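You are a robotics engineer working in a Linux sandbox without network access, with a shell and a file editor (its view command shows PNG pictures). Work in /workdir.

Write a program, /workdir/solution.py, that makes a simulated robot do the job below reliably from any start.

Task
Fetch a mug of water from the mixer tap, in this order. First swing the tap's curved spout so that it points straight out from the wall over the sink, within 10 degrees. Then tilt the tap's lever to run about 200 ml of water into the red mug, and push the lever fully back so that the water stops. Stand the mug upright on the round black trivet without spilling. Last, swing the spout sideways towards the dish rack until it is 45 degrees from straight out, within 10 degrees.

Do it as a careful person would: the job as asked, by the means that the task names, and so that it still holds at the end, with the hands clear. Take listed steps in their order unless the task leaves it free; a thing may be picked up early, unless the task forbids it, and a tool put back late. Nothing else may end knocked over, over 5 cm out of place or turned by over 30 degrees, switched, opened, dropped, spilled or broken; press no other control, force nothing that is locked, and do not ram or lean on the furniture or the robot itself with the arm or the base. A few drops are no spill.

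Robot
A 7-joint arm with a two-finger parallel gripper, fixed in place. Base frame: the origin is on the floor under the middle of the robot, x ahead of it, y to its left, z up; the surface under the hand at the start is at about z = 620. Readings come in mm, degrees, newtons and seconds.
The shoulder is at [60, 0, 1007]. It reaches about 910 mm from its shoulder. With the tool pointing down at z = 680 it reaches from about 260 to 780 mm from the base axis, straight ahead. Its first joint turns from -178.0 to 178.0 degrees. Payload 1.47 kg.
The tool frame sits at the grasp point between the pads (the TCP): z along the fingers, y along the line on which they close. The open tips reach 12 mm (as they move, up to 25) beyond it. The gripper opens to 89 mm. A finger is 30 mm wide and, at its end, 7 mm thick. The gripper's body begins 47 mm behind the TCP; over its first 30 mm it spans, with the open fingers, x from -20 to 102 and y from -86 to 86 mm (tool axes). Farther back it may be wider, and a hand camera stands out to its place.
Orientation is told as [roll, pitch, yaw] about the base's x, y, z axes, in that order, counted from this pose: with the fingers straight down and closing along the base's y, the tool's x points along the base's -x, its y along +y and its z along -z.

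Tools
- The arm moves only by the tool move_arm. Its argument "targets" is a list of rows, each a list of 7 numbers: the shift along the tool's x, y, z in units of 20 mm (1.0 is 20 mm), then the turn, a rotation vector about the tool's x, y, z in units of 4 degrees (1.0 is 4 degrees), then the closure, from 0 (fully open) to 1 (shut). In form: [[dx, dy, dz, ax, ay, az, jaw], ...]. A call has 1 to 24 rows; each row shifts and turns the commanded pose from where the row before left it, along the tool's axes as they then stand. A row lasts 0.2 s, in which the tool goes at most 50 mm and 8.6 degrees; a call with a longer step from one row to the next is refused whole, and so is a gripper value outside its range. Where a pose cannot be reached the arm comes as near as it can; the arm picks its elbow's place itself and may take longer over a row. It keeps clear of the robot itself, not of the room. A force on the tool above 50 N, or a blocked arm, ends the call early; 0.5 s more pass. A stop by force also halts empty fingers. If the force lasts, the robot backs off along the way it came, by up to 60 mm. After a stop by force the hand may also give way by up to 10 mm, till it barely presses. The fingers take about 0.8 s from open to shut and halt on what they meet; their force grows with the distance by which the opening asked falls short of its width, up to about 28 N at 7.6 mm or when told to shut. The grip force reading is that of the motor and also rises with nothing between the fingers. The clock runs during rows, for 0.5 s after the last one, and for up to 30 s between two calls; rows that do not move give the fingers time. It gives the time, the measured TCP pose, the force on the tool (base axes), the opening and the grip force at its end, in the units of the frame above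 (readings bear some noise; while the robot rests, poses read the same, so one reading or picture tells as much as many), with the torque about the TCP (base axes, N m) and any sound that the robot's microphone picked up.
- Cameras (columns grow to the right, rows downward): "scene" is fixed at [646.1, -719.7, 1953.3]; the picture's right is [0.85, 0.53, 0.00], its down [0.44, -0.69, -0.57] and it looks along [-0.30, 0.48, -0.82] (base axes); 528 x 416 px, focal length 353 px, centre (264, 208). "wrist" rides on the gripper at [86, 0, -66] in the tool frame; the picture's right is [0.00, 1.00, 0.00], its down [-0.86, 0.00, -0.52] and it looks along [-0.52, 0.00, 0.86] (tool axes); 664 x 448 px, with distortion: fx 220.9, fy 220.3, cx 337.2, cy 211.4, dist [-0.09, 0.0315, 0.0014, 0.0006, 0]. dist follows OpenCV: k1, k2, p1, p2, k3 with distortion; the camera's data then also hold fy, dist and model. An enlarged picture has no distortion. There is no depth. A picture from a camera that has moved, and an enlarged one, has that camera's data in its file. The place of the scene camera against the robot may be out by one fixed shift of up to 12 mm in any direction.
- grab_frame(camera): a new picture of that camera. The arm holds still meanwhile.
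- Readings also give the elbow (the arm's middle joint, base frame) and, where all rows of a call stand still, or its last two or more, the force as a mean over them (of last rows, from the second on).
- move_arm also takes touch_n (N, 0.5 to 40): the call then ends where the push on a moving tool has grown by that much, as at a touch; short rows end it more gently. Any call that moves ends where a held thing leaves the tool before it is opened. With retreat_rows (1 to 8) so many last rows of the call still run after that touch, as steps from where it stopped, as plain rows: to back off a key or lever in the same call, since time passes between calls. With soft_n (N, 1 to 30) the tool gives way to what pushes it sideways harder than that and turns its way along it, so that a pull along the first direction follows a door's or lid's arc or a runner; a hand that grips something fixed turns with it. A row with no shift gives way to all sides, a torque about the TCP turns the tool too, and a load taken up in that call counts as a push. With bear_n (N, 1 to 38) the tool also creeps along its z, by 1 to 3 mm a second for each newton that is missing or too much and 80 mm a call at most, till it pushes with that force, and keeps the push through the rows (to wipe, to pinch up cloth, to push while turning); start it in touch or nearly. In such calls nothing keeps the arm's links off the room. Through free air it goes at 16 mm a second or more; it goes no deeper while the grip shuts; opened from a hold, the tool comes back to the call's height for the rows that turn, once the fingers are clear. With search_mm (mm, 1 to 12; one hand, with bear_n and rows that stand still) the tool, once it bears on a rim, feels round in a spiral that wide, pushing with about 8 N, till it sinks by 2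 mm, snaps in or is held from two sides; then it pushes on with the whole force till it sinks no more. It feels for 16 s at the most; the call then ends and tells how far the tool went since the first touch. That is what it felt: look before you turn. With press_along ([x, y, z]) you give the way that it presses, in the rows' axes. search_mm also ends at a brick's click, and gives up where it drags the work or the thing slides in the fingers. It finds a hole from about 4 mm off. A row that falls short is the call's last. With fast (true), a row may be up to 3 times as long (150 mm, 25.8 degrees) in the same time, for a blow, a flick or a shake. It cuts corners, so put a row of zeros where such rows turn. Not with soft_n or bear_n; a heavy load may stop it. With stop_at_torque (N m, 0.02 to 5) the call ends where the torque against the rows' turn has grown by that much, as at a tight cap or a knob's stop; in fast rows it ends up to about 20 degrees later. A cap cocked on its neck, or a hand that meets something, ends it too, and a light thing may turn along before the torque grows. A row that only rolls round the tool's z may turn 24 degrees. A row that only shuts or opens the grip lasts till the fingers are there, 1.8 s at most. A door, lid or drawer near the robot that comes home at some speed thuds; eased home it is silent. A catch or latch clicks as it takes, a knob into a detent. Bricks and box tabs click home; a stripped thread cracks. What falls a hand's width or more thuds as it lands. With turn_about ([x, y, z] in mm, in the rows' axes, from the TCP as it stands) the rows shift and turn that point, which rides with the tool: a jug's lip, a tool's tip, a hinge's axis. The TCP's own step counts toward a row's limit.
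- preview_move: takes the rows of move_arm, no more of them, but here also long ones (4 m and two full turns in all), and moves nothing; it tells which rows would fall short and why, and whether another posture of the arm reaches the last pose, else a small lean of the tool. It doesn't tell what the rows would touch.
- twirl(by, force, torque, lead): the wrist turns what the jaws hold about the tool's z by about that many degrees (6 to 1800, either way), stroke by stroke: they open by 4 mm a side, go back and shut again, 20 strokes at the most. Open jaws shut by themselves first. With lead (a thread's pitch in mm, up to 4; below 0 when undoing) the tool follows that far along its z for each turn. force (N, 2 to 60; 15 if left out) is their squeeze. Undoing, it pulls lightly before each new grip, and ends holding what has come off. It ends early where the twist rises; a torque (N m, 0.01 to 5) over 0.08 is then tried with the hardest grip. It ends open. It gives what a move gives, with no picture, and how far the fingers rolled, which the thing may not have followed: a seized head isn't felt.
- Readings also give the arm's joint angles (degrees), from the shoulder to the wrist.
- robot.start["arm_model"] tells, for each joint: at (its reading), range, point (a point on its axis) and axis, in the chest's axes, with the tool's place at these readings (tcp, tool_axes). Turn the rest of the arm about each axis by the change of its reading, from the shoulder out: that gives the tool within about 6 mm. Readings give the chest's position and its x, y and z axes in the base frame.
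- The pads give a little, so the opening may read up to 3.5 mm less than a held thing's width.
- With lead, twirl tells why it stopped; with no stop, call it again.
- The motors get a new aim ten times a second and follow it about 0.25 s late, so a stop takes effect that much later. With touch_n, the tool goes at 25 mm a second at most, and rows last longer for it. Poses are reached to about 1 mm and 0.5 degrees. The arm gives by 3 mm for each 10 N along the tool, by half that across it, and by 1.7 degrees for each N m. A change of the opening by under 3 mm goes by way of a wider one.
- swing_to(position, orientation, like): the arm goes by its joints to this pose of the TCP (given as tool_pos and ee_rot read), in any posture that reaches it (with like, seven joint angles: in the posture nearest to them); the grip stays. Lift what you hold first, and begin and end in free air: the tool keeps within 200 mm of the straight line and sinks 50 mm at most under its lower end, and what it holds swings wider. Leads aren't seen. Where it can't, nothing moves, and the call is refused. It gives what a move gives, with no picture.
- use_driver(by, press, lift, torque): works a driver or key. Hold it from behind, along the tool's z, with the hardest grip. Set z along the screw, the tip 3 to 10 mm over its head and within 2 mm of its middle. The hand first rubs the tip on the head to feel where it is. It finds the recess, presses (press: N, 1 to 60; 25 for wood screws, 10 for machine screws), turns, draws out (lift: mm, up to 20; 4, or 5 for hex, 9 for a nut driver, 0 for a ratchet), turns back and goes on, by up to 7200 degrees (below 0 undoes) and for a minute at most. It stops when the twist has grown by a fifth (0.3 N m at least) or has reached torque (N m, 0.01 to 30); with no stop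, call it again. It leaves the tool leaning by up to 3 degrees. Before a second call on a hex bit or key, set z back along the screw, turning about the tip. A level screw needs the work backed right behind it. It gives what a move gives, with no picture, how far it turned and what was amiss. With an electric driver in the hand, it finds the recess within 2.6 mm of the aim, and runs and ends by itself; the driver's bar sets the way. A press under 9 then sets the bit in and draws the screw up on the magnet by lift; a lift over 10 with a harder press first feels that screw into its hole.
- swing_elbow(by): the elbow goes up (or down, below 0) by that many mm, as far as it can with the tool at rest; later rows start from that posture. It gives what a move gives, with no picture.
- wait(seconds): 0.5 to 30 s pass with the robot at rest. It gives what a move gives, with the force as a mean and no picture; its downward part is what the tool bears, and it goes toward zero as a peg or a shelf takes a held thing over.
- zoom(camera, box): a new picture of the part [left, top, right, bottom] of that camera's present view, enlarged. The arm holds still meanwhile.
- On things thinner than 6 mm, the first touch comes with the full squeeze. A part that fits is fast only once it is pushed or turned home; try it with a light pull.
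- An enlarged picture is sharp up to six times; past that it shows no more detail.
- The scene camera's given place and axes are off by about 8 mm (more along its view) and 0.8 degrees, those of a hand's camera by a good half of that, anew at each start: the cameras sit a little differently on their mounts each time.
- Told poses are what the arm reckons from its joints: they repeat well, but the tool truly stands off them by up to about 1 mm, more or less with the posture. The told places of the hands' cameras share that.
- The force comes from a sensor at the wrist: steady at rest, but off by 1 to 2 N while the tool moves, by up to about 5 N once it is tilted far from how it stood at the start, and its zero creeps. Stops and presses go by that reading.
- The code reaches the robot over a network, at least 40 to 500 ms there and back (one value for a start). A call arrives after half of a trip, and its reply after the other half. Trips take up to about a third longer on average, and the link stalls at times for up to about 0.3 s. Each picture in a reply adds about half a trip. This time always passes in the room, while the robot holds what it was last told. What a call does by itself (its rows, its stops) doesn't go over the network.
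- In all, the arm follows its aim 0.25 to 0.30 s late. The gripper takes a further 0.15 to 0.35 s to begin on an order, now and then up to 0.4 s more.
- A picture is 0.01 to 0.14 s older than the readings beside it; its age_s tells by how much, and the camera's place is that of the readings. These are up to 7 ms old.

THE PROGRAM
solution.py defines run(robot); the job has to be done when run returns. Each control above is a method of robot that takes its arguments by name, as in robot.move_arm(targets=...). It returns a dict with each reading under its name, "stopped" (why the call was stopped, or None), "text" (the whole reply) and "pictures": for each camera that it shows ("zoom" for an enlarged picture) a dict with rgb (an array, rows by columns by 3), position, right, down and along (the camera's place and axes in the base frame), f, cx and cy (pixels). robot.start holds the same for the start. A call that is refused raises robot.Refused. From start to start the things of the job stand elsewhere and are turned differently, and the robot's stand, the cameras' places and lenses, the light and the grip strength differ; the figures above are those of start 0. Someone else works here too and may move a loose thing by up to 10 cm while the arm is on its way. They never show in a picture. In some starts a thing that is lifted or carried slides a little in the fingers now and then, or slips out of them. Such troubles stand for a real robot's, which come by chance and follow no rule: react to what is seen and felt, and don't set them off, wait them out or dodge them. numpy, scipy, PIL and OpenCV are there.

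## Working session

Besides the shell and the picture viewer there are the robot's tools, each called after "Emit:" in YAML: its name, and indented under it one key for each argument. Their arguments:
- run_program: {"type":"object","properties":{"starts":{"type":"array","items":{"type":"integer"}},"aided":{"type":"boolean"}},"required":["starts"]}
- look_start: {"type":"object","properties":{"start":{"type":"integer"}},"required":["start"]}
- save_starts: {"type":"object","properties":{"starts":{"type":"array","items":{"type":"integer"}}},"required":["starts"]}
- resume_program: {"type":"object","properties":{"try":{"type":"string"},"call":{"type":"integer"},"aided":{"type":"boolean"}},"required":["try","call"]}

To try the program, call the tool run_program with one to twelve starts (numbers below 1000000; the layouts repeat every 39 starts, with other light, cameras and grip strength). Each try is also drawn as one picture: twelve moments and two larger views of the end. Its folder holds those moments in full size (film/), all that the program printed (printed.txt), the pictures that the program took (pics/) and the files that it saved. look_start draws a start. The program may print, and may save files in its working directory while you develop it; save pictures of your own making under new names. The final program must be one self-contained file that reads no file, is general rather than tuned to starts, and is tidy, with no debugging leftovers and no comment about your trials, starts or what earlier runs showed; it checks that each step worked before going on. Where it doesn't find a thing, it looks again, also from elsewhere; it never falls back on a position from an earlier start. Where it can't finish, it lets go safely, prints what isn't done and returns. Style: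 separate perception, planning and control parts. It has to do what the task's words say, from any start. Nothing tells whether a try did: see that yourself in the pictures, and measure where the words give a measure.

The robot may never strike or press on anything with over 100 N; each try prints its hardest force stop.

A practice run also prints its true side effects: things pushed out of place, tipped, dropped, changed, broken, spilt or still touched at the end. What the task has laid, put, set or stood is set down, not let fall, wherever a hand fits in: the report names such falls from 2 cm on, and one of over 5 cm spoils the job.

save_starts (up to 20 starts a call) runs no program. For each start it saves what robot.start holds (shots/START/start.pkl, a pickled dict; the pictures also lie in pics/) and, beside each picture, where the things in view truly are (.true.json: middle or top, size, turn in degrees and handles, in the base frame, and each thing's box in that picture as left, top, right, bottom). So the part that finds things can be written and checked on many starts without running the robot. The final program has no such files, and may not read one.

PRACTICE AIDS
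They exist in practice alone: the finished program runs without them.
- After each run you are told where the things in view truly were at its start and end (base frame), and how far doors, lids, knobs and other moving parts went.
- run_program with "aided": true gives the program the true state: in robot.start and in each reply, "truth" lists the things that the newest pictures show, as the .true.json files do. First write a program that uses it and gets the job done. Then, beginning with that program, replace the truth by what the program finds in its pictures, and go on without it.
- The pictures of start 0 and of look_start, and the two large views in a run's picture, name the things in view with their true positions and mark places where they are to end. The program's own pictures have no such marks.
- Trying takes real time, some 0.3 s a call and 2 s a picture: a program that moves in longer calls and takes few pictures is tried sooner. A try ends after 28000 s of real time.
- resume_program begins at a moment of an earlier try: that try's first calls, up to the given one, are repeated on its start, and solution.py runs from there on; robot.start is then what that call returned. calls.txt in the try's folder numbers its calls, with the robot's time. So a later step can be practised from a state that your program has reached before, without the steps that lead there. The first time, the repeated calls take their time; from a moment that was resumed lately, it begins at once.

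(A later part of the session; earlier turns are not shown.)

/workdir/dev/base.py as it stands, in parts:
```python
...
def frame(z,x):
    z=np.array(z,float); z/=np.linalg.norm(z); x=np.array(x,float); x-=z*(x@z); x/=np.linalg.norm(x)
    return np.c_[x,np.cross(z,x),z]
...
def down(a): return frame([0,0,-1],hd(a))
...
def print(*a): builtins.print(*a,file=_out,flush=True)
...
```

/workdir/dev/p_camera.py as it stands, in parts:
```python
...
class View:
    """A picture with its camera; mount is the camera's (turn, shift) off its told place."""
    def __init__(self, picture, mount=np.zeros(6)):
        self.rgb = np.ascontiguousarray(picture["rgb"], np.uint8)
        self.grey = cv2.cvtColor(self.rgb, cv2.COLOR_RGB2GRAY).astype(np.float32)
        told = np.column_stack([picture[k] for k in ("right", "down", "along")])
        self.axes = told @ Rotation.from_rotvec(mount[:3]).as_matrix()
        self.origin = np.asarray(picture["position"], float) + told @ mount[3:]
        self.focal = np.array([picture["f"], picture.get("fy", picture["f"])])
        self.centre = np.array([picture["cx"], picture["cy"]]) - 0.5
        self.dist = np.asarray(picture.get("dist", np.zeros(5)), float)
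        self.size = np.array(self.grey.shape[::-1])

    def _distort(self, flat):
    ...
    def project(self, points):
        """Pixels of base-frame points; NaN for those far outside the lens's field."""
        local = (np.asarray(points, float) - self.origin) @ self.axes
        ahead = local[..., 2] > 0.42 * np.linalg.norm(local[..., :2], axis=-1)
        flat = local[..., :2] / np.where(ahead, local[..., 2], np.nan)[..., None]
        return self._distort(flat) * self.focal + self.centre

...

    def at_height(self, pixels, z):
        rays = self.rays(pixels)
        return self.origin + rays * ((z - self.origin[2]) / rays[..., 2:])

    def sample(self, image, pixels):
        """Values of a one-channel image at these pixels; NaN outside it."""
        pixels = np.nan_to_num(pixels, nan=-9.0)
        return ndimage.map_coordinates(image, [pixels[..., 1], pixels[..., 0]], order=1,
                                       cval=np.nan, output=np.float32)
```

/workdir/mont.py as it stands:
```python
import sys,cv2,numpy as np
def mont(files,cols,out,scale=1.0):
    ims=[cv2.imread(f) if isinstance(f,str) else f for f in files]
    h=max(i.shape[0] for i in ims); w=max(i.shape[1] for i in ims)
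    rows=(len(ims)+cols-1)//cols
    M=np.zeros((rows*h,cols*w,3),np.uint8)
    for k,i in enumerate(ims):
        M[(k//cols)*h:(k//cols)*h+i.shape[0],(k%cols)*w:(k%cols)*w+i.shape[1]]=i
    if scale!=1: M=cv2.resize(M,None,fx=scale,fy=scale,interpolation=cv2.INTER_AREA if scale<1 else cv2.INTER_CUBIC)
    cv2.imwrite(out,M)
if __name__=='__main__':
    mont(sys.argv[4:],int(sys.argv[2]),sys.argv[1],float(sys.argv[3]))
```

View /workdir/view/a.png

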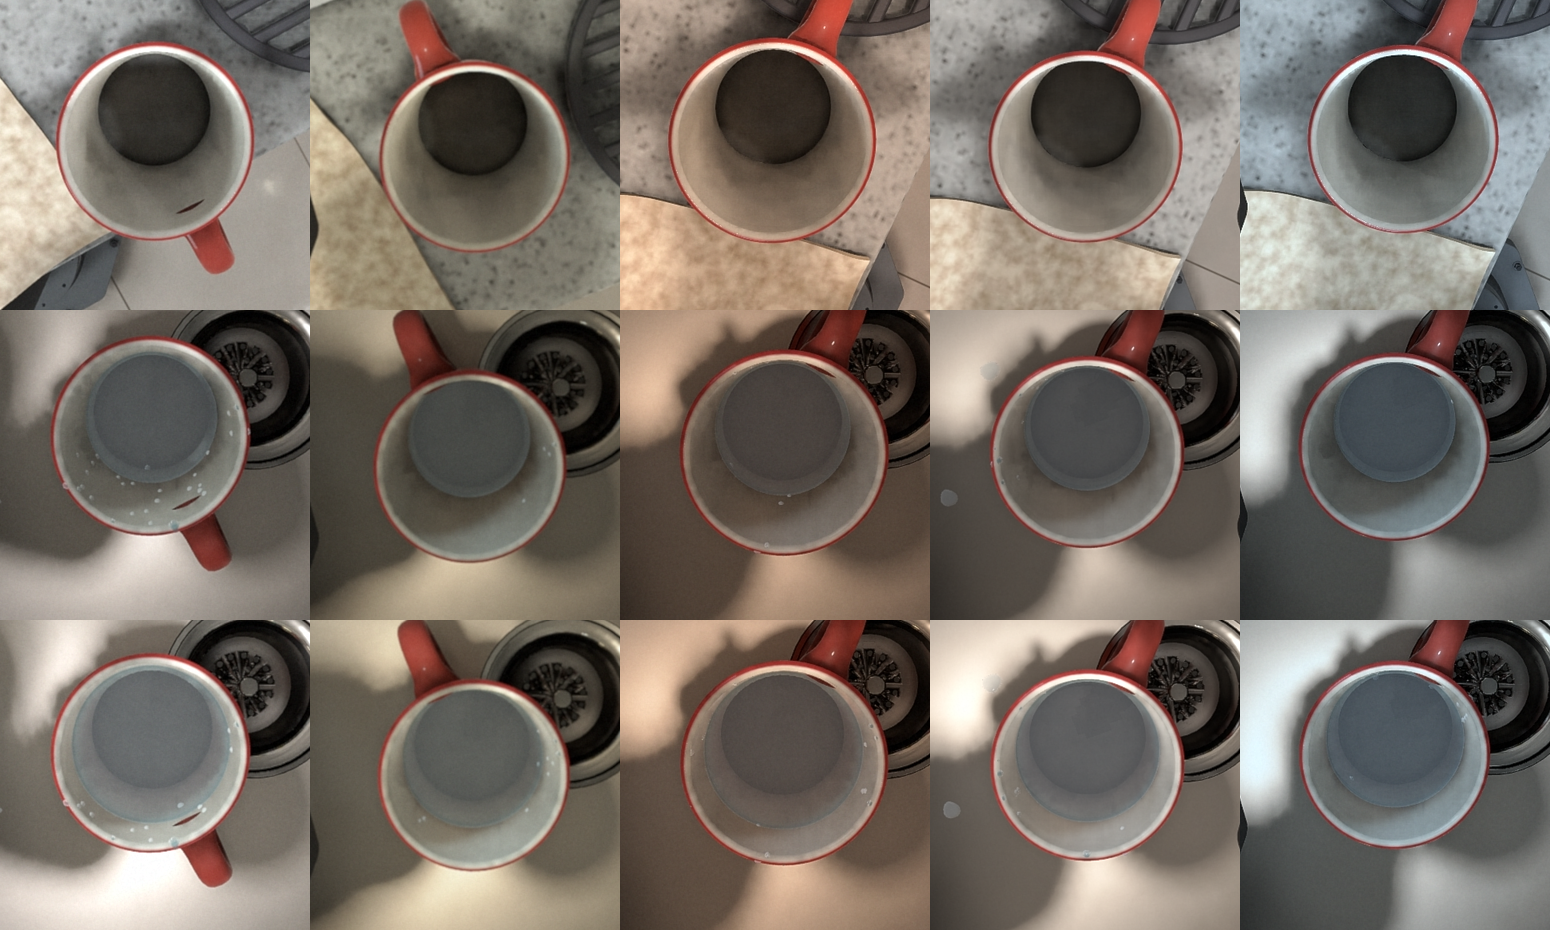

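```bash
cd /workdir && mkdir -p src && cat > src/00_head.py <<'E'
"""Fetch a mug of water from the mixer tap and stand it on the trivet.

The arm swings the spout straight, stands the mug in the sink under the outlet, works the
lever, reads the water level, carries the mug to the trivet and swings the spout aside.
Lengths are in mm, angles in degrees, forces in N and places in the robot's base frame.
"""
import itertools
from dataclasses import dataclass

import cv2
import numpy as np
from scipy import ndimage
from scipy.optimize import least_squares
from scipy.spatial.transform import Rotation

# What the task asks for.
WANTED_ML = 200.0
PARKED_ANGLE = 45.0

# Shapes of the things. Their places are measured anew in every run.
SINK_OPENING = (390.0, 600.0)       # towards the wall, along the wall
SINK_DEPTH = 226.0
SLAB = 15.0                         # thickness of the worktop round the sink
TUBE_RADIUS = 11.5                  # the spout: a riser, an arc and a short nozzle
RISER_TOP = 248.0
ARC_RADIUS = 105.0
ARC_SWEEP = 160.0
STREAM_REACH = 220.0                # from the riser to where the water falls
LEVER_HINGE = (45.0, 52.0)          # out from the riser, above the worktop
LEVER_GRIP = (54.0, 69.0)           # out from the hinge, above the hinge
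LEVER_SLOPE = 47.0
LEVER_RADIUS = 7.5
MUG_RADIUS = 39.0
MUG_HEIGHT = 95.0
MUG_GLAZE_RADIUS = 37.2             # where the rim turns from white to red
MUG_BORE_RADIUS = 35.0
MUG_BORE_DEPTH = 88.0
TRIVET_RADIUS = 90.0
TRIVET_HEIGHT = 18.0

UP = np.array([0.0, 0.0, 1.0])


class Trouble(Exception):
    """A step did not work and cannot be made good."""


def unit(vectors):
    vectors = np.asarray(vectors, float)
    return vectors / np.linalg.norm(vectors, axis=-1, keepdims=True)


def heading(angle):
    """Level unit vectors that point this many degrees left of the base's x."""
    angle = np.radians(angle)
    return np.stack([np.cos(angle), np.sin(angle), np.zeros_like(angle)], -1)


def bearing(vector):
    return float(np.degrees(np.arctan2(vector[1], vector[0])))


def wrap(angle):
    return (angle + 180.0) % 360.0 - 180.0


def blend(first, second, angle):
    """The first of two square unit vectors, turned towards the second."""
    angle = np.radians(angle)
    return np.multiply.outer(np.cos(angle), first) + np.multiply.outer(np.sin(angle), second)


def at_level(point, z):
    return np.array([point[0], point[1], z], float)


@dataclass
class Sink:
    centre: np.ndarray      # middle of the opening, on the worktop
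    facing: float           # bearing of the way to the wall

    def place(self, inward, left, up=0.0):
        return (self.centre + np.multiply.outer(inward, heading(self.facing))
                + np.multiply.outer(left, heading(self.facing + 90)) + up * UP)


@dataclass
class Tap:
    foot: np.ndarray        # where the riser meets the worktop
    facing: float

    def arc(self, swing, sweep):
        """Points and tangents of the spout's arc; swing is counted from straight out."""
        back = heading(self.facing + swing)
        middle = self.foot + RISER_TOP * UP - ARC_RADIUS * back
        return middle + ARC_RADIUS * blend(back, UP, sweep), blend(UP, -back, sweep)

    def stream(self, swing, z):
        return at_level(self.foot - STREAM_REACH * heading(self.facing + swing), z)

    @property
    def hinge(self):
        return self.foot - LEVER_HINGE[0] * heading(self.facing) + LEVER_HINGE[1] * UP

    def lever(self, tilt):
        """The grip point on the lever and the way its rod points."""
        out = -heading(self.facing)
        out, up = blend(out, -UP, tilt), blend(UP, out, tilt)
        return self.hinge + LEVER_GRIP[0] * out + LEVER_GRIP[1] * up, blend(out, up, LEVER_SLOPE)

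    def tilt_of(self, point):
        """How far the lever is tilted when its grip point is here."""
        arm = point - self.hinge
        return float(np.degrees(np.arctan2(LEVER_GRIP[1], LEVER_GRIP[0])
                                - np.arctan2(arm[2], -arm @ heading(self.facing))))


@dataclass
class Mug:
    rim: np.ndarray         # middle of the opening
    handle: float           # bearing of the handle


E
cat dev/p_camera.py > src/10_camera.py; python3 - <<'E'
s=open('/workdir/src/10_camera.py').read()
i=s.index("    def at_height")
s=s[:i]+'''    def at_height(self, pixels, z):
        rays = self.rays(pixels)
        return self.origin + rays * ((z - self.origin[2]) / rays[..., 2:])

    def sample(self, image, points):
        """What a one-channel image shows at these base-frame points; NaN outside it."""
        pixels = np.nan_to_num(self.project(points), nan=-9.0)
        return ndimage.map_coordinates(image, [pixels[..., 1], pixels[..., 0]], order=1,
                                       cval=np.nan, output=np.float32)

    def past_hand(self):
        """Mask of the pixels that the open gripper does not cover."""
        half = np.array([[0.0, 0.66], [0.36, 0.66], [0.28, 0.3], [0.36, 0.08], [0.58, 0.08],
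                         [0.8, 0.42], [1.0, 0.48], [1.6, 0.95], [1.6, 1.3], [0.0, 1.3]])
        mask = np.ones(self.grey.shape, np.uint8)
        for mirror in (1, -1):
            corners = half * [mirror, 1] * self.focal + self.centre
            cv2.fillPoly(mask, [np.round(corners).astype(np.int32)], 0)
        return mask

    def brightness(self):
        return np.where(self.past_hand(), self.grey, np.nan)

    def log_brightness(self):
        return np.log(self.brightness() + 12.0)

    def colours(self):
        """Red, green and blue with the colour cast taken out."""
        rgb = self.rgb.astype(np.float32)
        lit = (self.grey >= np.median(self.grey)) & (rgb.max(-1) < 250)
        cast = np.median(rgb[lit] / (self.grey[lit][:, None] + 1), 0) if lit.any() else 1.0
        return np.moveaxis(rgb / np.maximum(cast, 0.3), -1, 0)


class MountGauge:
    """Finds how the wrist camera sits on its mount, from features seen in several pictures."""

    SPREAD = np.array([0.008] * 3 + [5.0] * 3)

    def __init__(self):
        self.mount = np.zeros(6)
        self.shots = []
        self.matches = []

    @staticmethod
    def _features(view):
        """Rays and descriptors of features, taken from the picture as if it looked straight down."""
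        focal, half = 300.0, 520
        column, row = np.meshgrid(*[np.arange(-half, half) / focal] * 2)
        pixels = view.project(view.origin + np.dstack([column, -row, -np.ones_like(row)]))
        pixels = np.nan_to_num(pixels, nan=-9.0).astype(np.float32)
        plan = cv2.remap(view.grey.astype(np.uint8), pixels, None, cv2.INTER_CUBIC)
        mask = cv2.erode(cv2.remap(view.past_hand(), pixels, None, cv2.INTER_NEAREST),
                         np.ones((13, 13), np.uint8))
        sift = cv2.SIFT_create(2500, contrastThreshold=0.012, enable_precise_upscale=True)
        keys, descriptors = sift.detectAndCompute(plan, mask)
        if len(keys) < 10:
            return None
        spots = (np.array([key.pt for key in keys]) - half) / focal
        rays = unit(np.column_stack([spots[:, 0], -spots[:, 1], -np.ones(len(spots))]))
        return rays @ view.axes, np.sqrt(descriptors / (descriptors.sum(1, keepdims=True) + 1))

    def add(self, picture):
        view = View(picture)
        features = self._features(view)
        if features is None:
            return
        rays, descriptors = features
        for index, (_, origin, old_rays, old_descriptors) in enumerate(self.shots):
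            if np.linalg.norm(origin - view.origin) < 50:
                continue
            for best, second in cv2.BFMatcher().knnMatch(old_descriptors, descriptors, k=2):
                if best.distance < 0.8 * second.distance:
                    self.matches.append([index, len(self.shots),
                                         *old_rays[best.queryIdx], *rays[best.trainIdx]])
        self.shots.append((view.axes, view.origin, rays, descriptors))
        if len(self.shots) >= 3 and len(self.matches) >= 60:
            self._solve()

    def _gaps(self, mount, matches):
        """By how many milliradians the two rays of each match miss each other."""
        told = np.array([shot[0] for shot in self.shots])
        axes = told @ Rotation.from_rotvec(mount[:3]).as_matrix()
        origins = np.array([shot[1] for shot in self.shots]) + told @ mount[3:]
        first, second = matches[:, :2].astype(int).T
        ray_a = np.einsum("nij,nj->ni", axes[first], matches[:, 2:5])
        ray_b = np.einsum("nij,nj->ni", axes[second], matches[:, 5:8])
        base = unit(origins[second] - origins[first])
        across_a, across_b = np.cross(base, ray_a), np.cross(base, ray_b)
        return 1000 * (across_a * ray_b).sum(1) / np.sqrt((across_a ** 2 + across_b ** 2).sum(1))

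    def _solve(self):
        matches, mount = np.array(self.matches), np.zeros(6)
        for gate, scale in ((50.0, 10.0), (14.0, 3.0), (6.0, 1.5)):
            kept = matches[np.abs(self._gaps(mount, matches)) < gate]
            mount = least_squares(lambda m: np.r_[self._gaps(m, kept), 2 * m / self.SPREAD], mount,
                                  x_scale=self.SPREAD, loss="soft_l1", f_scale=scale).x
        self.mount = mount


'''
s=s.replace("        self.size = np.array(self.grey.shape[::-1])\n","")
open('/workdir/src/10_camera.py','w').write(s)
E
cat > src/20_things.py <<'E'
# ---------------------------------------------------------------- perception: things

def fit_outline(views, images, outline, guess, reach, least_step=10.0):
    """Fit a shape's parameters to edges in the images.

    outline(parameters, view) gives points on the shape's edge and the ways in which the image
    gets brighter there. Returns the parameters and the share of the outline that lies on an edge.
    """
    parameters, support = np.array(guess, float), 0.0
    for span in (reach, 0.6 * reach, 0.5 * reach):
        offsets = np.linspace(-span, span, 41)
        found, in_view = [], 0
        for view, image in zip(views, images):
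            points, ways = outline(parameters, view)
            profile = view.sample(image, points[:, None] + offsets[:, None] * ways[:, None])
            seen = np.isfinite(profile).all(1)
            slope = ndimage.gaussian_filter1d(np.nan_to_num(profile), 1.5, order=1, mode="nearest")
            peak = slope.argmax(1)
            near = np.maximum(slope, 0) * (np.abs(np.arange(41) - peak[:, None]) <= 6)
            weight = np.maximum(near - 0.5 * near.max(1, keepdims=True), 0) + 1e-9
            edge = points + ways * (weight @ offsets / weight.sum(1))[:, None]
            good = seen & (peak > 1) & (peak < 39) & (near.sum(1) > least_step)
            across = unit(view.project(edge[good] + ways[good]) - view.project(edge[good]))
            found.append((view, good, view.project(edge[good]), across))
            in_view += seen.sum()

        def misses(values):
            return np.concatenate([((v.project(outline(values, v)[0][good]) - pixels) * across).sum(1)
                                   for v, good, pixels, across in found])

        if len(misses(parameters)) < 4 * len(parameters):
            return parameters, 0.0
        parameters = least_squares(misses, parameters, loss="cauchy", f_scale=0.7).x
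        support = np.sum(np.abs(misses(parameters)) < 1.5) / in_view
    return parameters, support


def step_score(view, image, dark, light, most):
    """Mean of how much brighter the light points are than the dark ones; unseen ones count 0."""
    step = view.sample(image, light) - view.sample(image, dark)
    return np.nan_to_num(np.clip(step, -0.5 * most, most)).mean(-1) / most


def rod_score(view, image, points, tangents, radius):
    """How much these points look like the middle of a dark rod before a lighter ground."""
    across = unit(np.cross(tangents, points - view.origin))
    inside = np.minimum(*[view.sample(image, points + k * 0.45 * radius * across) for k in (1, -1)])
    outside = np.minimum(*[view.sample(image, points + k * (radius + 7) * across) for k in (1, -1)])
    return np.nan_to_num(np.clip(outside - inside, -0.25, 0.5)).mean(-1) / 0.5


def rod_outline(view, points, tangents, radius):
    across = unit(np.cross(tangents, points - view.origin))
    ways = np.concatenate([across, -across])
    return np.concatenate([points, points]) + radius * ways, ways


def sink_outline(parameters, view=None):
    """The dark opening ends at the worktop's lower edge on far sides and its upper on near ones."""
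    x, y, z, facing, width, length = parameters
    points, ways = [], []
    for turn, across, along in ((0, width, length), (90, length, width),
                                (180, width, length), (270, length, width)):
        way = heading(facing + turn)
        middle = np.array([x, y, z]) + 0.5 * across * way
        if view is None or (view.origin - middle) @ way < 0:
            middle = middle - SLAB * UP
        points.append(middle + np.outer(np.linspace(-0.43, 0.43, 14) * along, np.cross(UP, way)))
        ways.append(np.tile(way, (14, 1)))
    return np.concatenate(points), np.concatenate(ways)


def find_sink(views):
    """The dark rectangular opening in the worktop, or None."""
    images = [view.log_brightness() for view in views]
    cell, margin = 12.0, 36
    xs, ys = np.meshgrid(np.arange(-200, 1300, cell), np.arange(-900, 900, cell), indexing="ij")
    best, guess = 0.0, None

    def shifted(plans, offset):
        i, j = margin + np.round(offset[:2] / cell).astype(int)
        return plans[:, i:i + xs.shape[0] - 2 * margin, j:j + xs.shape[1] - 2 * margin]

    for z in np.arange(680.0, 1020.0, 16.0):
        grid = np.dstack([xs, ys, np.full_like(xs, z - SLAB)])
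        plans = np.array([view.sample(image, grid) for view, image in zip(views, images)])
        for facing in np.arange(-24.0, 25.0, 4.0):
            points, ways = sink_outline([0, 0, 0, facing, *SINK_OPENING])
            score = np.mean([np.nan_to_num(np.clip(shifted(plans, p + 16 * w)
                                                   - shifted(plans, p - 16 * w), -0.5, 1.2))
                             for p, w in zip(points[::2], ways[::2])], (0, 1))
            if score.max() > best:
                i, j = margin + np.array(np.unravel_index(score.argmax(), score.shape))
                best, guess = score.max(), [xs[i, j], ys[i, j], z, facing]
    return None if guess is None else refine_sink(views, Sink(np.array(guess[:3]), guess[3]))


def refine_sink(views, sink):
    fitted, support = fit_outline(views, [view.brightness() for view in views],
                                  lambda p, view: sink_outline([*p, *SINK_OPENING], view),
                                  [*sink.centre, sink.facing], 24.0)
    sink = Sink(fitted[:3], fitted[3])
    points, ways = sink_outline([*fitted, *SINK_OPENING])
    contrast = max(step_score(view, view.log_brightness(), points - 15 * ways, points + 15 * ways, 1.0)
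                   for view in views)
    DBG('sink', fitted, support, contrast)
    return sink if contrast > 0.55 else None


def find_tap(views, sink):
    """The tap behind the sink and the swing of its spout, or None."""
    images = [view.log_brightness() for view in views]
    inward, left = np.meshgrid(0.5 * SINK_OPENING[0] + np.arange(10.0, 130.0, 5.0),
                               np.arange(-0.5, 0.5, 0.008) * SINK_OPENING[1])
    feet = sink.place(inward.ravel(), left.ravel())
    riser = np.outer(np.linspace(125.0, RISER_TOP, 12), UP)
    scores = sum(rod_score(view, image, feet[:, None] + riser, UP, TUBE_RADIUS)
                 for view, image in zip(views, images))
    taps = [Tap(feet[i], sink.facing) for i in np.argsort(-scores)[:25]]
    (_, swing), tap = max(((likeliest_swing(views, images, tap), tap) for tap in taps),
                          key=lambda option: option[0])

    def outline(parameters, view):
        points, tangents = Tap(parameters[:3], sink.facing).arc(parameters[3],
                                                                np.linspace(4, ARC_SWEEP, 30))
        return rod_outline(view, np.concatenate([parameters[:3] + riser, points]),
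                           np.concatenate([np.tile(UP, (len(riser), 1)), tangents]), TUBE_RADIUS)

    fitted, support = fit_outline(views, [view.brightness() for view in views], outline,
                                  [*tap.foot, swing], 11.0)
    DBG('tap', fitted, support)
    if support < 0.5 or abs(fitted[2] - sink.centre[2]) > 15:
        return None
    return Tap(fitted[:3], sink.facing), float(fitted[3])


def likeliest_swing(views, images, tap):
    """(score, swing) of the spout's best match among all swings."""
    swings = np.arange(-90.0, 90.1, 1.5)
    arcs = np.array([tap.arc(swing, np.linspace(40, ARC_SWEEP, 16)) for swing in swings])
    scores = np.mean([rod_score(view, image, arcs[:, 0], arcs[:, 1], TUBE_RADIUS)
                      for view, image in zip(views, images)], 0)
    return scores.max(), swings[scores.argmax()]


def measure_swing(views, tap):
    """How far the spout is swung from straight out, or None."""
    score, swing = likeliest_swing(views, [view.log_brightness() for view in views], tap)
    sweeps = np.linspace(40, ARC_SWEEP, 25)
    fitted, support = fit_outline(views, [view.brightness() for view in views],
                                  lambda p, view: rod_outline(view, *tap.arc(p[0], sweeps), TUBE_RADIUS),
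                                  [swing], 10.0)
    DBG('swing', score, swing, fitted, support)
    return float(fitted[0]) if score > 0.25 and abs(fitted[0] - swing) < 5 else None


def measure_tilt(view, tap):
    """The tilt of a lever that is nearly shut, seen from its side, or None."""
    def rod(tilt):
        grip, way = tap.lever(tilt)
        return grip + np.outer(np.linspace(-25, 12, 14), way), np.tile(way, (14, 1))

    tilts = np.arange(-8.0, 12.0, 0.5)
    rods = np.array([rod(tilt) for tilt in tilts])
    scores = rod_score(view, np.log(view.grey + 12.0), rods[:, 0], rods[:, 1], LEVER_RADIUS)
    fitted, support = fit_outline([view], [view.grey],
                                  lambda p, v: rod_outline(v, *rod(p[0]), p[1]),
                                  [tilts[scores > scores.max() - 0.05].mean(), LEVER_RADIUS], 7.0)
    DBG('tilt', scores.max(), fitted, support)
    return float(fitted[0]) if scores.max() > 0.4 and support > 0.5 else None


def find_rack_side(views, sink):
    """+1 if the dish rack stands left of the sink, -1 if right, or None.

    The rack's slots make the only large patch of strong fine pattern beside the sink.
    """
    inward, beyond = np.meshgrid(np.arange(-100.0, 260.0, 4.0), np.arange(60.0, 460.0, 4.0))
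    busy = {}
    for side in (1, -1):
        patch = sink.place(inward, side * (0.5 * SINK_OPENING[1] + beyond), 40.0)
        shares = []
        for view in views:
            plan = view.sample(view.log_brightness(), patch)
            edges = np.nan_to_num(np.hypot(*np.gradient(plan))) > 0.05
            shares.append(np.mean(ndimage.uniform_filter(edges.astype(float), 15) > 0.55))
        busy[side] = max(shares)
    side = max(busy, key=busy.get)
    DBG('rack', busy)
    return side if busy[side] > 0.08 + 2 * busy[-side] else None


def find_trivet(view, places):
    """Middle of the top of the round black trivet, if it is at one of these places."""
    ways = heading(np.arange(0.0, 360.0, 10.0))
    rims = places[:, None] + (TRIVET_HEIGHT - 4) * UP + TRIVET_RADIUS * ways
    scores = step_score(view, view.log_brightness(), rims - 5 * ways, rims + 9 * ways, 0.4)
    DBG('trivet', places[scores.argmax()], scores.max(), scores[np.linalg.norm(places-places[scores.argmax()],axis=1)>40].max())
    if scores.max() < 0.55:
        return None
    return places[scores.argmax()] + TRIVET_HEIGHT * UP


def red_mask(view):
    red, green, blue = view.colours()
    excess = red - np.maximum(green, blue)
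    return ((excess > 0.3 * red) & (excess > 18) & (green - blue < 0.2 * excess)).astype(np.float32)


def spot_mug(view, floor):
    """(score, rim) of the best match for an upright red mug that stands at this level."""
    red = red_mask(view)
    pixels = np.argwhere(red)[:, ::-1]
    pixels = pixels[::1 + len(pixels) // 3000]
    pixels = pixels[view.rays(pixels)[:, 2] < -0.25] if len(pixels) else pixels
    if len(pixels) < 12:
        return 0.0, None
    ways = heading(np.arange(0.0, 360.0, 15.0))
    wall_depths = np.outer([20.0, 45.0, 75.0], UP)[:, None]

    def scores(rims, slack):
        distance = np.median(np.linalg.norm(rims - view.origin, axis=1))
        size = 2 * int(np.ceil(slack * view.focal[0] / distance)) + 1
        ring = rims[:, None] + (MUG_RADIUS - 1) * ways
        on_ring = np.nan_to_num(view.sample(cv2.dilate(red, np.ones((size, size))), ring))
        facing = (unit(view.origin - ring) * ways).sum(-1) > 0.15
        on_wall = np.nan_to_num(view.sample(red, ring[:, None] - wall_depths)).sum(1) * facing
        inside = np.nan_to_num(view.sample(red, rims[:, None] + 0.65 * MUG_RADIUS * ways))
        return (on_ring.sum(1) + on_wall.sum(1)) / (len(ways) + 3 * facing.sum(1)) - inside.mean(1)

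    def around(spots, cell, count):
        steps = np.array(list(itertools.product(range(-count, count + 1), repeat=2)))
        cells = np.unique((np.round(spots / cell)[:, None] + steps).reshape(-1, 2), axis=0)
        return np.column_stack([cell * cells, np.full(len(cells), floor + MUG_HEIGHT)])

    spots = view.at_height(pixels, floor + MUG_HEIGHT)[:, :2]
    rims = around(30 * np.unique(np.round(spots / 30), axis=0), 6.0, 10)
    rims = around(rims[None, scores(rims, 4.5).argmax(), :2], 1.0, 7)
    fine = scores(rims, 2.5)
    return float(fine.max()), rims[fine > fine.max() - 0.03].mean(0)


def measure_mug(view, floor):
    """The mug as seen from nearly straight above, or None."""
    score, rim = spot_mug(view, floor)
    if score < 0.5:
        DBG('mug', score, rim)
        return None
    red, green, _ = view.colours()
    ways = heading(np.arange(0.0, 360.0, 5.0))
    rim, support = fit_outline([view], [red - 1.4 * green],
                               lambda p, _: (p + MUG_GLAZE_RADIUS * ways, ways), rim, 5.0)
    angles = np.arange(0.0, 360.0, 2.0)
    loop = np.array([[50.0, 14.0], [57.0, 15.0], [64.0, 20.0], [70.0, 28.0]])
    points = rim + heading(angles)[:, None] * loop[:, :1] - loop[:, 1:] * UP
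    share = np.nan_to_num(view.sample(red_mask(view), points)).mean(1)
    share = ndimage.gaussian_filter1d(share, 2.0, mode="wrap")
    share -= np.maximum(np.roll(share, 12), np.roll(share, -12))
    DBG('mug', score, rim, support, angles[share.argmax()], share.max())
    if support < 0.6 or share.max() < 0.25:
        return None
    return Mug(rim, float(angles[share.argmax()]))


E
cat > dev/ld.py <<'E'
import sys,time,pickle,glob,json; sys.path+=['/workdir/dev','/workdir']
from mont import mont
import numpy as np
np.set_printoptions(precision=2,suppress=True,linewidth=170)
DB=[]; VERB=[False]
def fmt(a): return ' '.join(('%.2f'%x if isinstance(x,(float,np.floating)) else str({k:round(float(v),2) for k,v in x.items()}) if isinstance(x,dict) else str(x)) for x in a)
def DBG(*a):
    DB.append(a)
    if VERB[0]: print('   ',fmt(a))
for f in sorted(glob.glob('/workdir/src/[0-3]*.py')): exec(compile(open(f).read(),f,'exec'))
def ortho(v,o,a,b,w,h,s):
    g=np.mgrid[0:h,0:w]; X=np.array(o)+g[1][...,None]*s*np.array(a)+g[0][...,None]*s*np.array(b)
    m=np.nan_to_num(v.project(X),nan=-9).astype(np.float32)
    return cv2.remap(v.rgb[:,:,::-1].copy(),m[...,0],m[...,1],cv2.INTER_CUBIC)
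def load(run):
    L=pickle.load(open(run+'/log.pkl','rb')); th={}; out=[]
    for i,(n,r,pose) in enumerate(L):
        for t in r.get('truth') or []: th[t['name']+('2' if t['name']=='trivet' and 'top' not in t else '')]=t
        for c,p in r['pictures'].items(): out.append((i,c,p,dict(th)))
    return out
def truemug(th):
    m=th['mug']; return np.r_[(np.array(m['centre'])-19*heading(m['yaw']))[:2],m['foot_top_z'][1]],m['yaw']
E
cat > dev/t2.py <<'E'
exec(open('/workdir/dev/ld.py').read())
VERB[0]=True
for run in sys.argv[1:]:
    P=load(run); W=[x for x in P if x[1]=='wrist']; th=W[3][3]; piv=np.array(th['tap spout']['pivot'])-[0,0,100]
    print(run,piv); g=MountGauge(); t=time.time()
    sink=find_sink([View(w[2]) for w in W[:2]]); t1=time.time()-t
    for k,w in enumerate(W[:8]):
        g.add(w[2])
        if k in(3,4,7): print('  ',k,len(g.matches),(abs(g._gaps(g.mount,np.array(g.matches)))<3).sum(),np.degrees(g.mount[:3]),g.mount[3:],round(time.time()-t,1))
        if k in(4,):
            V=[View(w[2],g.mount) for w in W[:5]]
            s2=refine_sink(V,sink); tap,sw=find_tap(V,s2); print('   ERR sink',s2.centre-piv,'tap',tap.foot-piv,round(sw,1))
    side=find_rack_side(V,s2)
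    measure_swing([View(W[5][2],g.mount)],tap)
    for z in [x for x in P if x[1]=='zoom']:
        m,y=truemug(z[3]); VERB[0]=False; r=measure_mug(View(z[2],g.mount),m[2]-95); VERB[0]=True; print('   ERR mug',r and (r.rim-m,wrap(r.handle-y)),fmt(DB[-1][1::2]))
E
python3 dev/t2.py runs/006_start0 runs/007_start*
```

```text
runs/006_start0 [726. 176. 846.]
    sink [470.69 179.8  855.63  -0.32] 0.79 0.87
   3 528 230 [ 0.06 -0.14  0.31] [2.65 3.2  2.95] 2.6
   4 994 494 [ 0.02 -0.15  0.21] [2.89 3.09 1.43] 3.1
    sink [475.74 180.07 855.65  -0.18] 0.81 0.87
    tap [725.72 174.02 845.89 -39.76] 0.81
   ERR sink [-250.26    4.07    9.65] tap [-0.28 -1.98 -0.11] -39.8
   7 2312 966 [-0.02 -0.04  0.18] [1.52 2.86 0.03] 5.4
    rack {1: 0.12, -1: 0.73}
    swing 0.68 0.00 [-0.28] 0.78
   ERR mug (array([ 0.  , -1.57,  3.47]), 1.0) 1.00 1.00 0.88
   ERR mug (array([ 1.02, -0.77,  3.45]), 0.0) 1.00 1.00 0.89
   ERR mug (array([ 1.15, -0.85,  3.4 ]), 0.0) 1.00 1.00 0.88
runs/007_start1 [726. 176. 846.]
    sink [468.71 179.2  853.38   0.23] 0.63 0.86
   3 545 276 [0.44 0.01 0.34] [0.79 6.85 2.36] 2.5
   4 1184 685 [0.47 0.01 0.38] [0.72 7.06 3.  ] 3.2
    sink [475.77 180.38 856.82  -0.22] 0.77 0.87
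    tap [726.   175.61 846.83 -39.82] 0.80
   ERR sink [-250.23    4.38   10.82] tap [ 0.   -0.39  0.83] -39.8
   7 2669 1355 [0.37 0.03 0.39] [0.41 5.92 2.73] 5.6
    rack {1: 0.11, -1: 0.73}
    swing 0.68 0.00 [0.03] 0.78
   ERR mug (array([-0.52,  0.17,  3.36]), 1.0) 1.00 1.00 0.90
   ERR mug (array([ 0.93, -0.11,  3.61]), 0.0) 1.00 1.00 0.87
   ERR mug (array([ 0.46, -0.  ,  3.75]), 0.0) 1.00 1.00 0.88
runs/007_start3 [726.  76. 846.]
    sink [473.92  80.92 854.97   0.01] 0.92 0.77
   3 625 273 [-0.1  -0.02  0.11] [-2.61 -4.43 -4.19] 2.2
   4 1199 631 [-0.13 -0.    0.08] [-2.78 -4.7  -3.81] 2.6
    sink [478.23  84.48 852.55  -0.4 ] 0.68 0.76
    tap [726.86  76.04 846.6  -39.65] 0.78
   ERR sink [-247.77    8.48    6.55] tap [0.86 0.04 0.6 ] -39.7
   7 2503 1168 [-0.17 -0.04 -0.06] [-2.22 -4.74 -3.39] 5.2
    rack {1: 0.11, -1: 0.75}
    swing 0.72 1.50 [0.41] 0.78
   ERR mug (array([ 3.24, -0.44,  3.82]), -1.0) 1.00 1.00 0.86
   ERR mug (array([0.95, 2.41, 3.44]), -1.0) 0.88 1.00 0.87
   ERR mug (array([0.67, 2.47, 3.61]), -1.0) 0.92 1.00 0.86
runs/007_start4 [776. 176. 846.]
    sink [509.68 179.11 867.96  -0.33] 0.53 0.78
   3 675 370 [-0.34 -0.09  0.11] [0.67 4.13 8.23] 2.2
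   4 1287 793 [-0.33 -0.09  0.14] [0.63 4.14 8.48] 2.7
    sink [523.93 179.23 858.69  -0.17] 0.64 0.91
    tap [776.33 175.61 859.53 -25.71] 0.36Traceback (most recent call last):
  File "/workdir/dev/t2.py", line 12, in <module>
    s2=refine_sink(V,sink); tap,sw=find_tap(V,s2); print('   ERR sink',s2.centre-piv,'tap',tap.foot-piv,round(sw,1))
                            ^^^^^^
TypeError: cannot unpack non-iterable NoneType object
```

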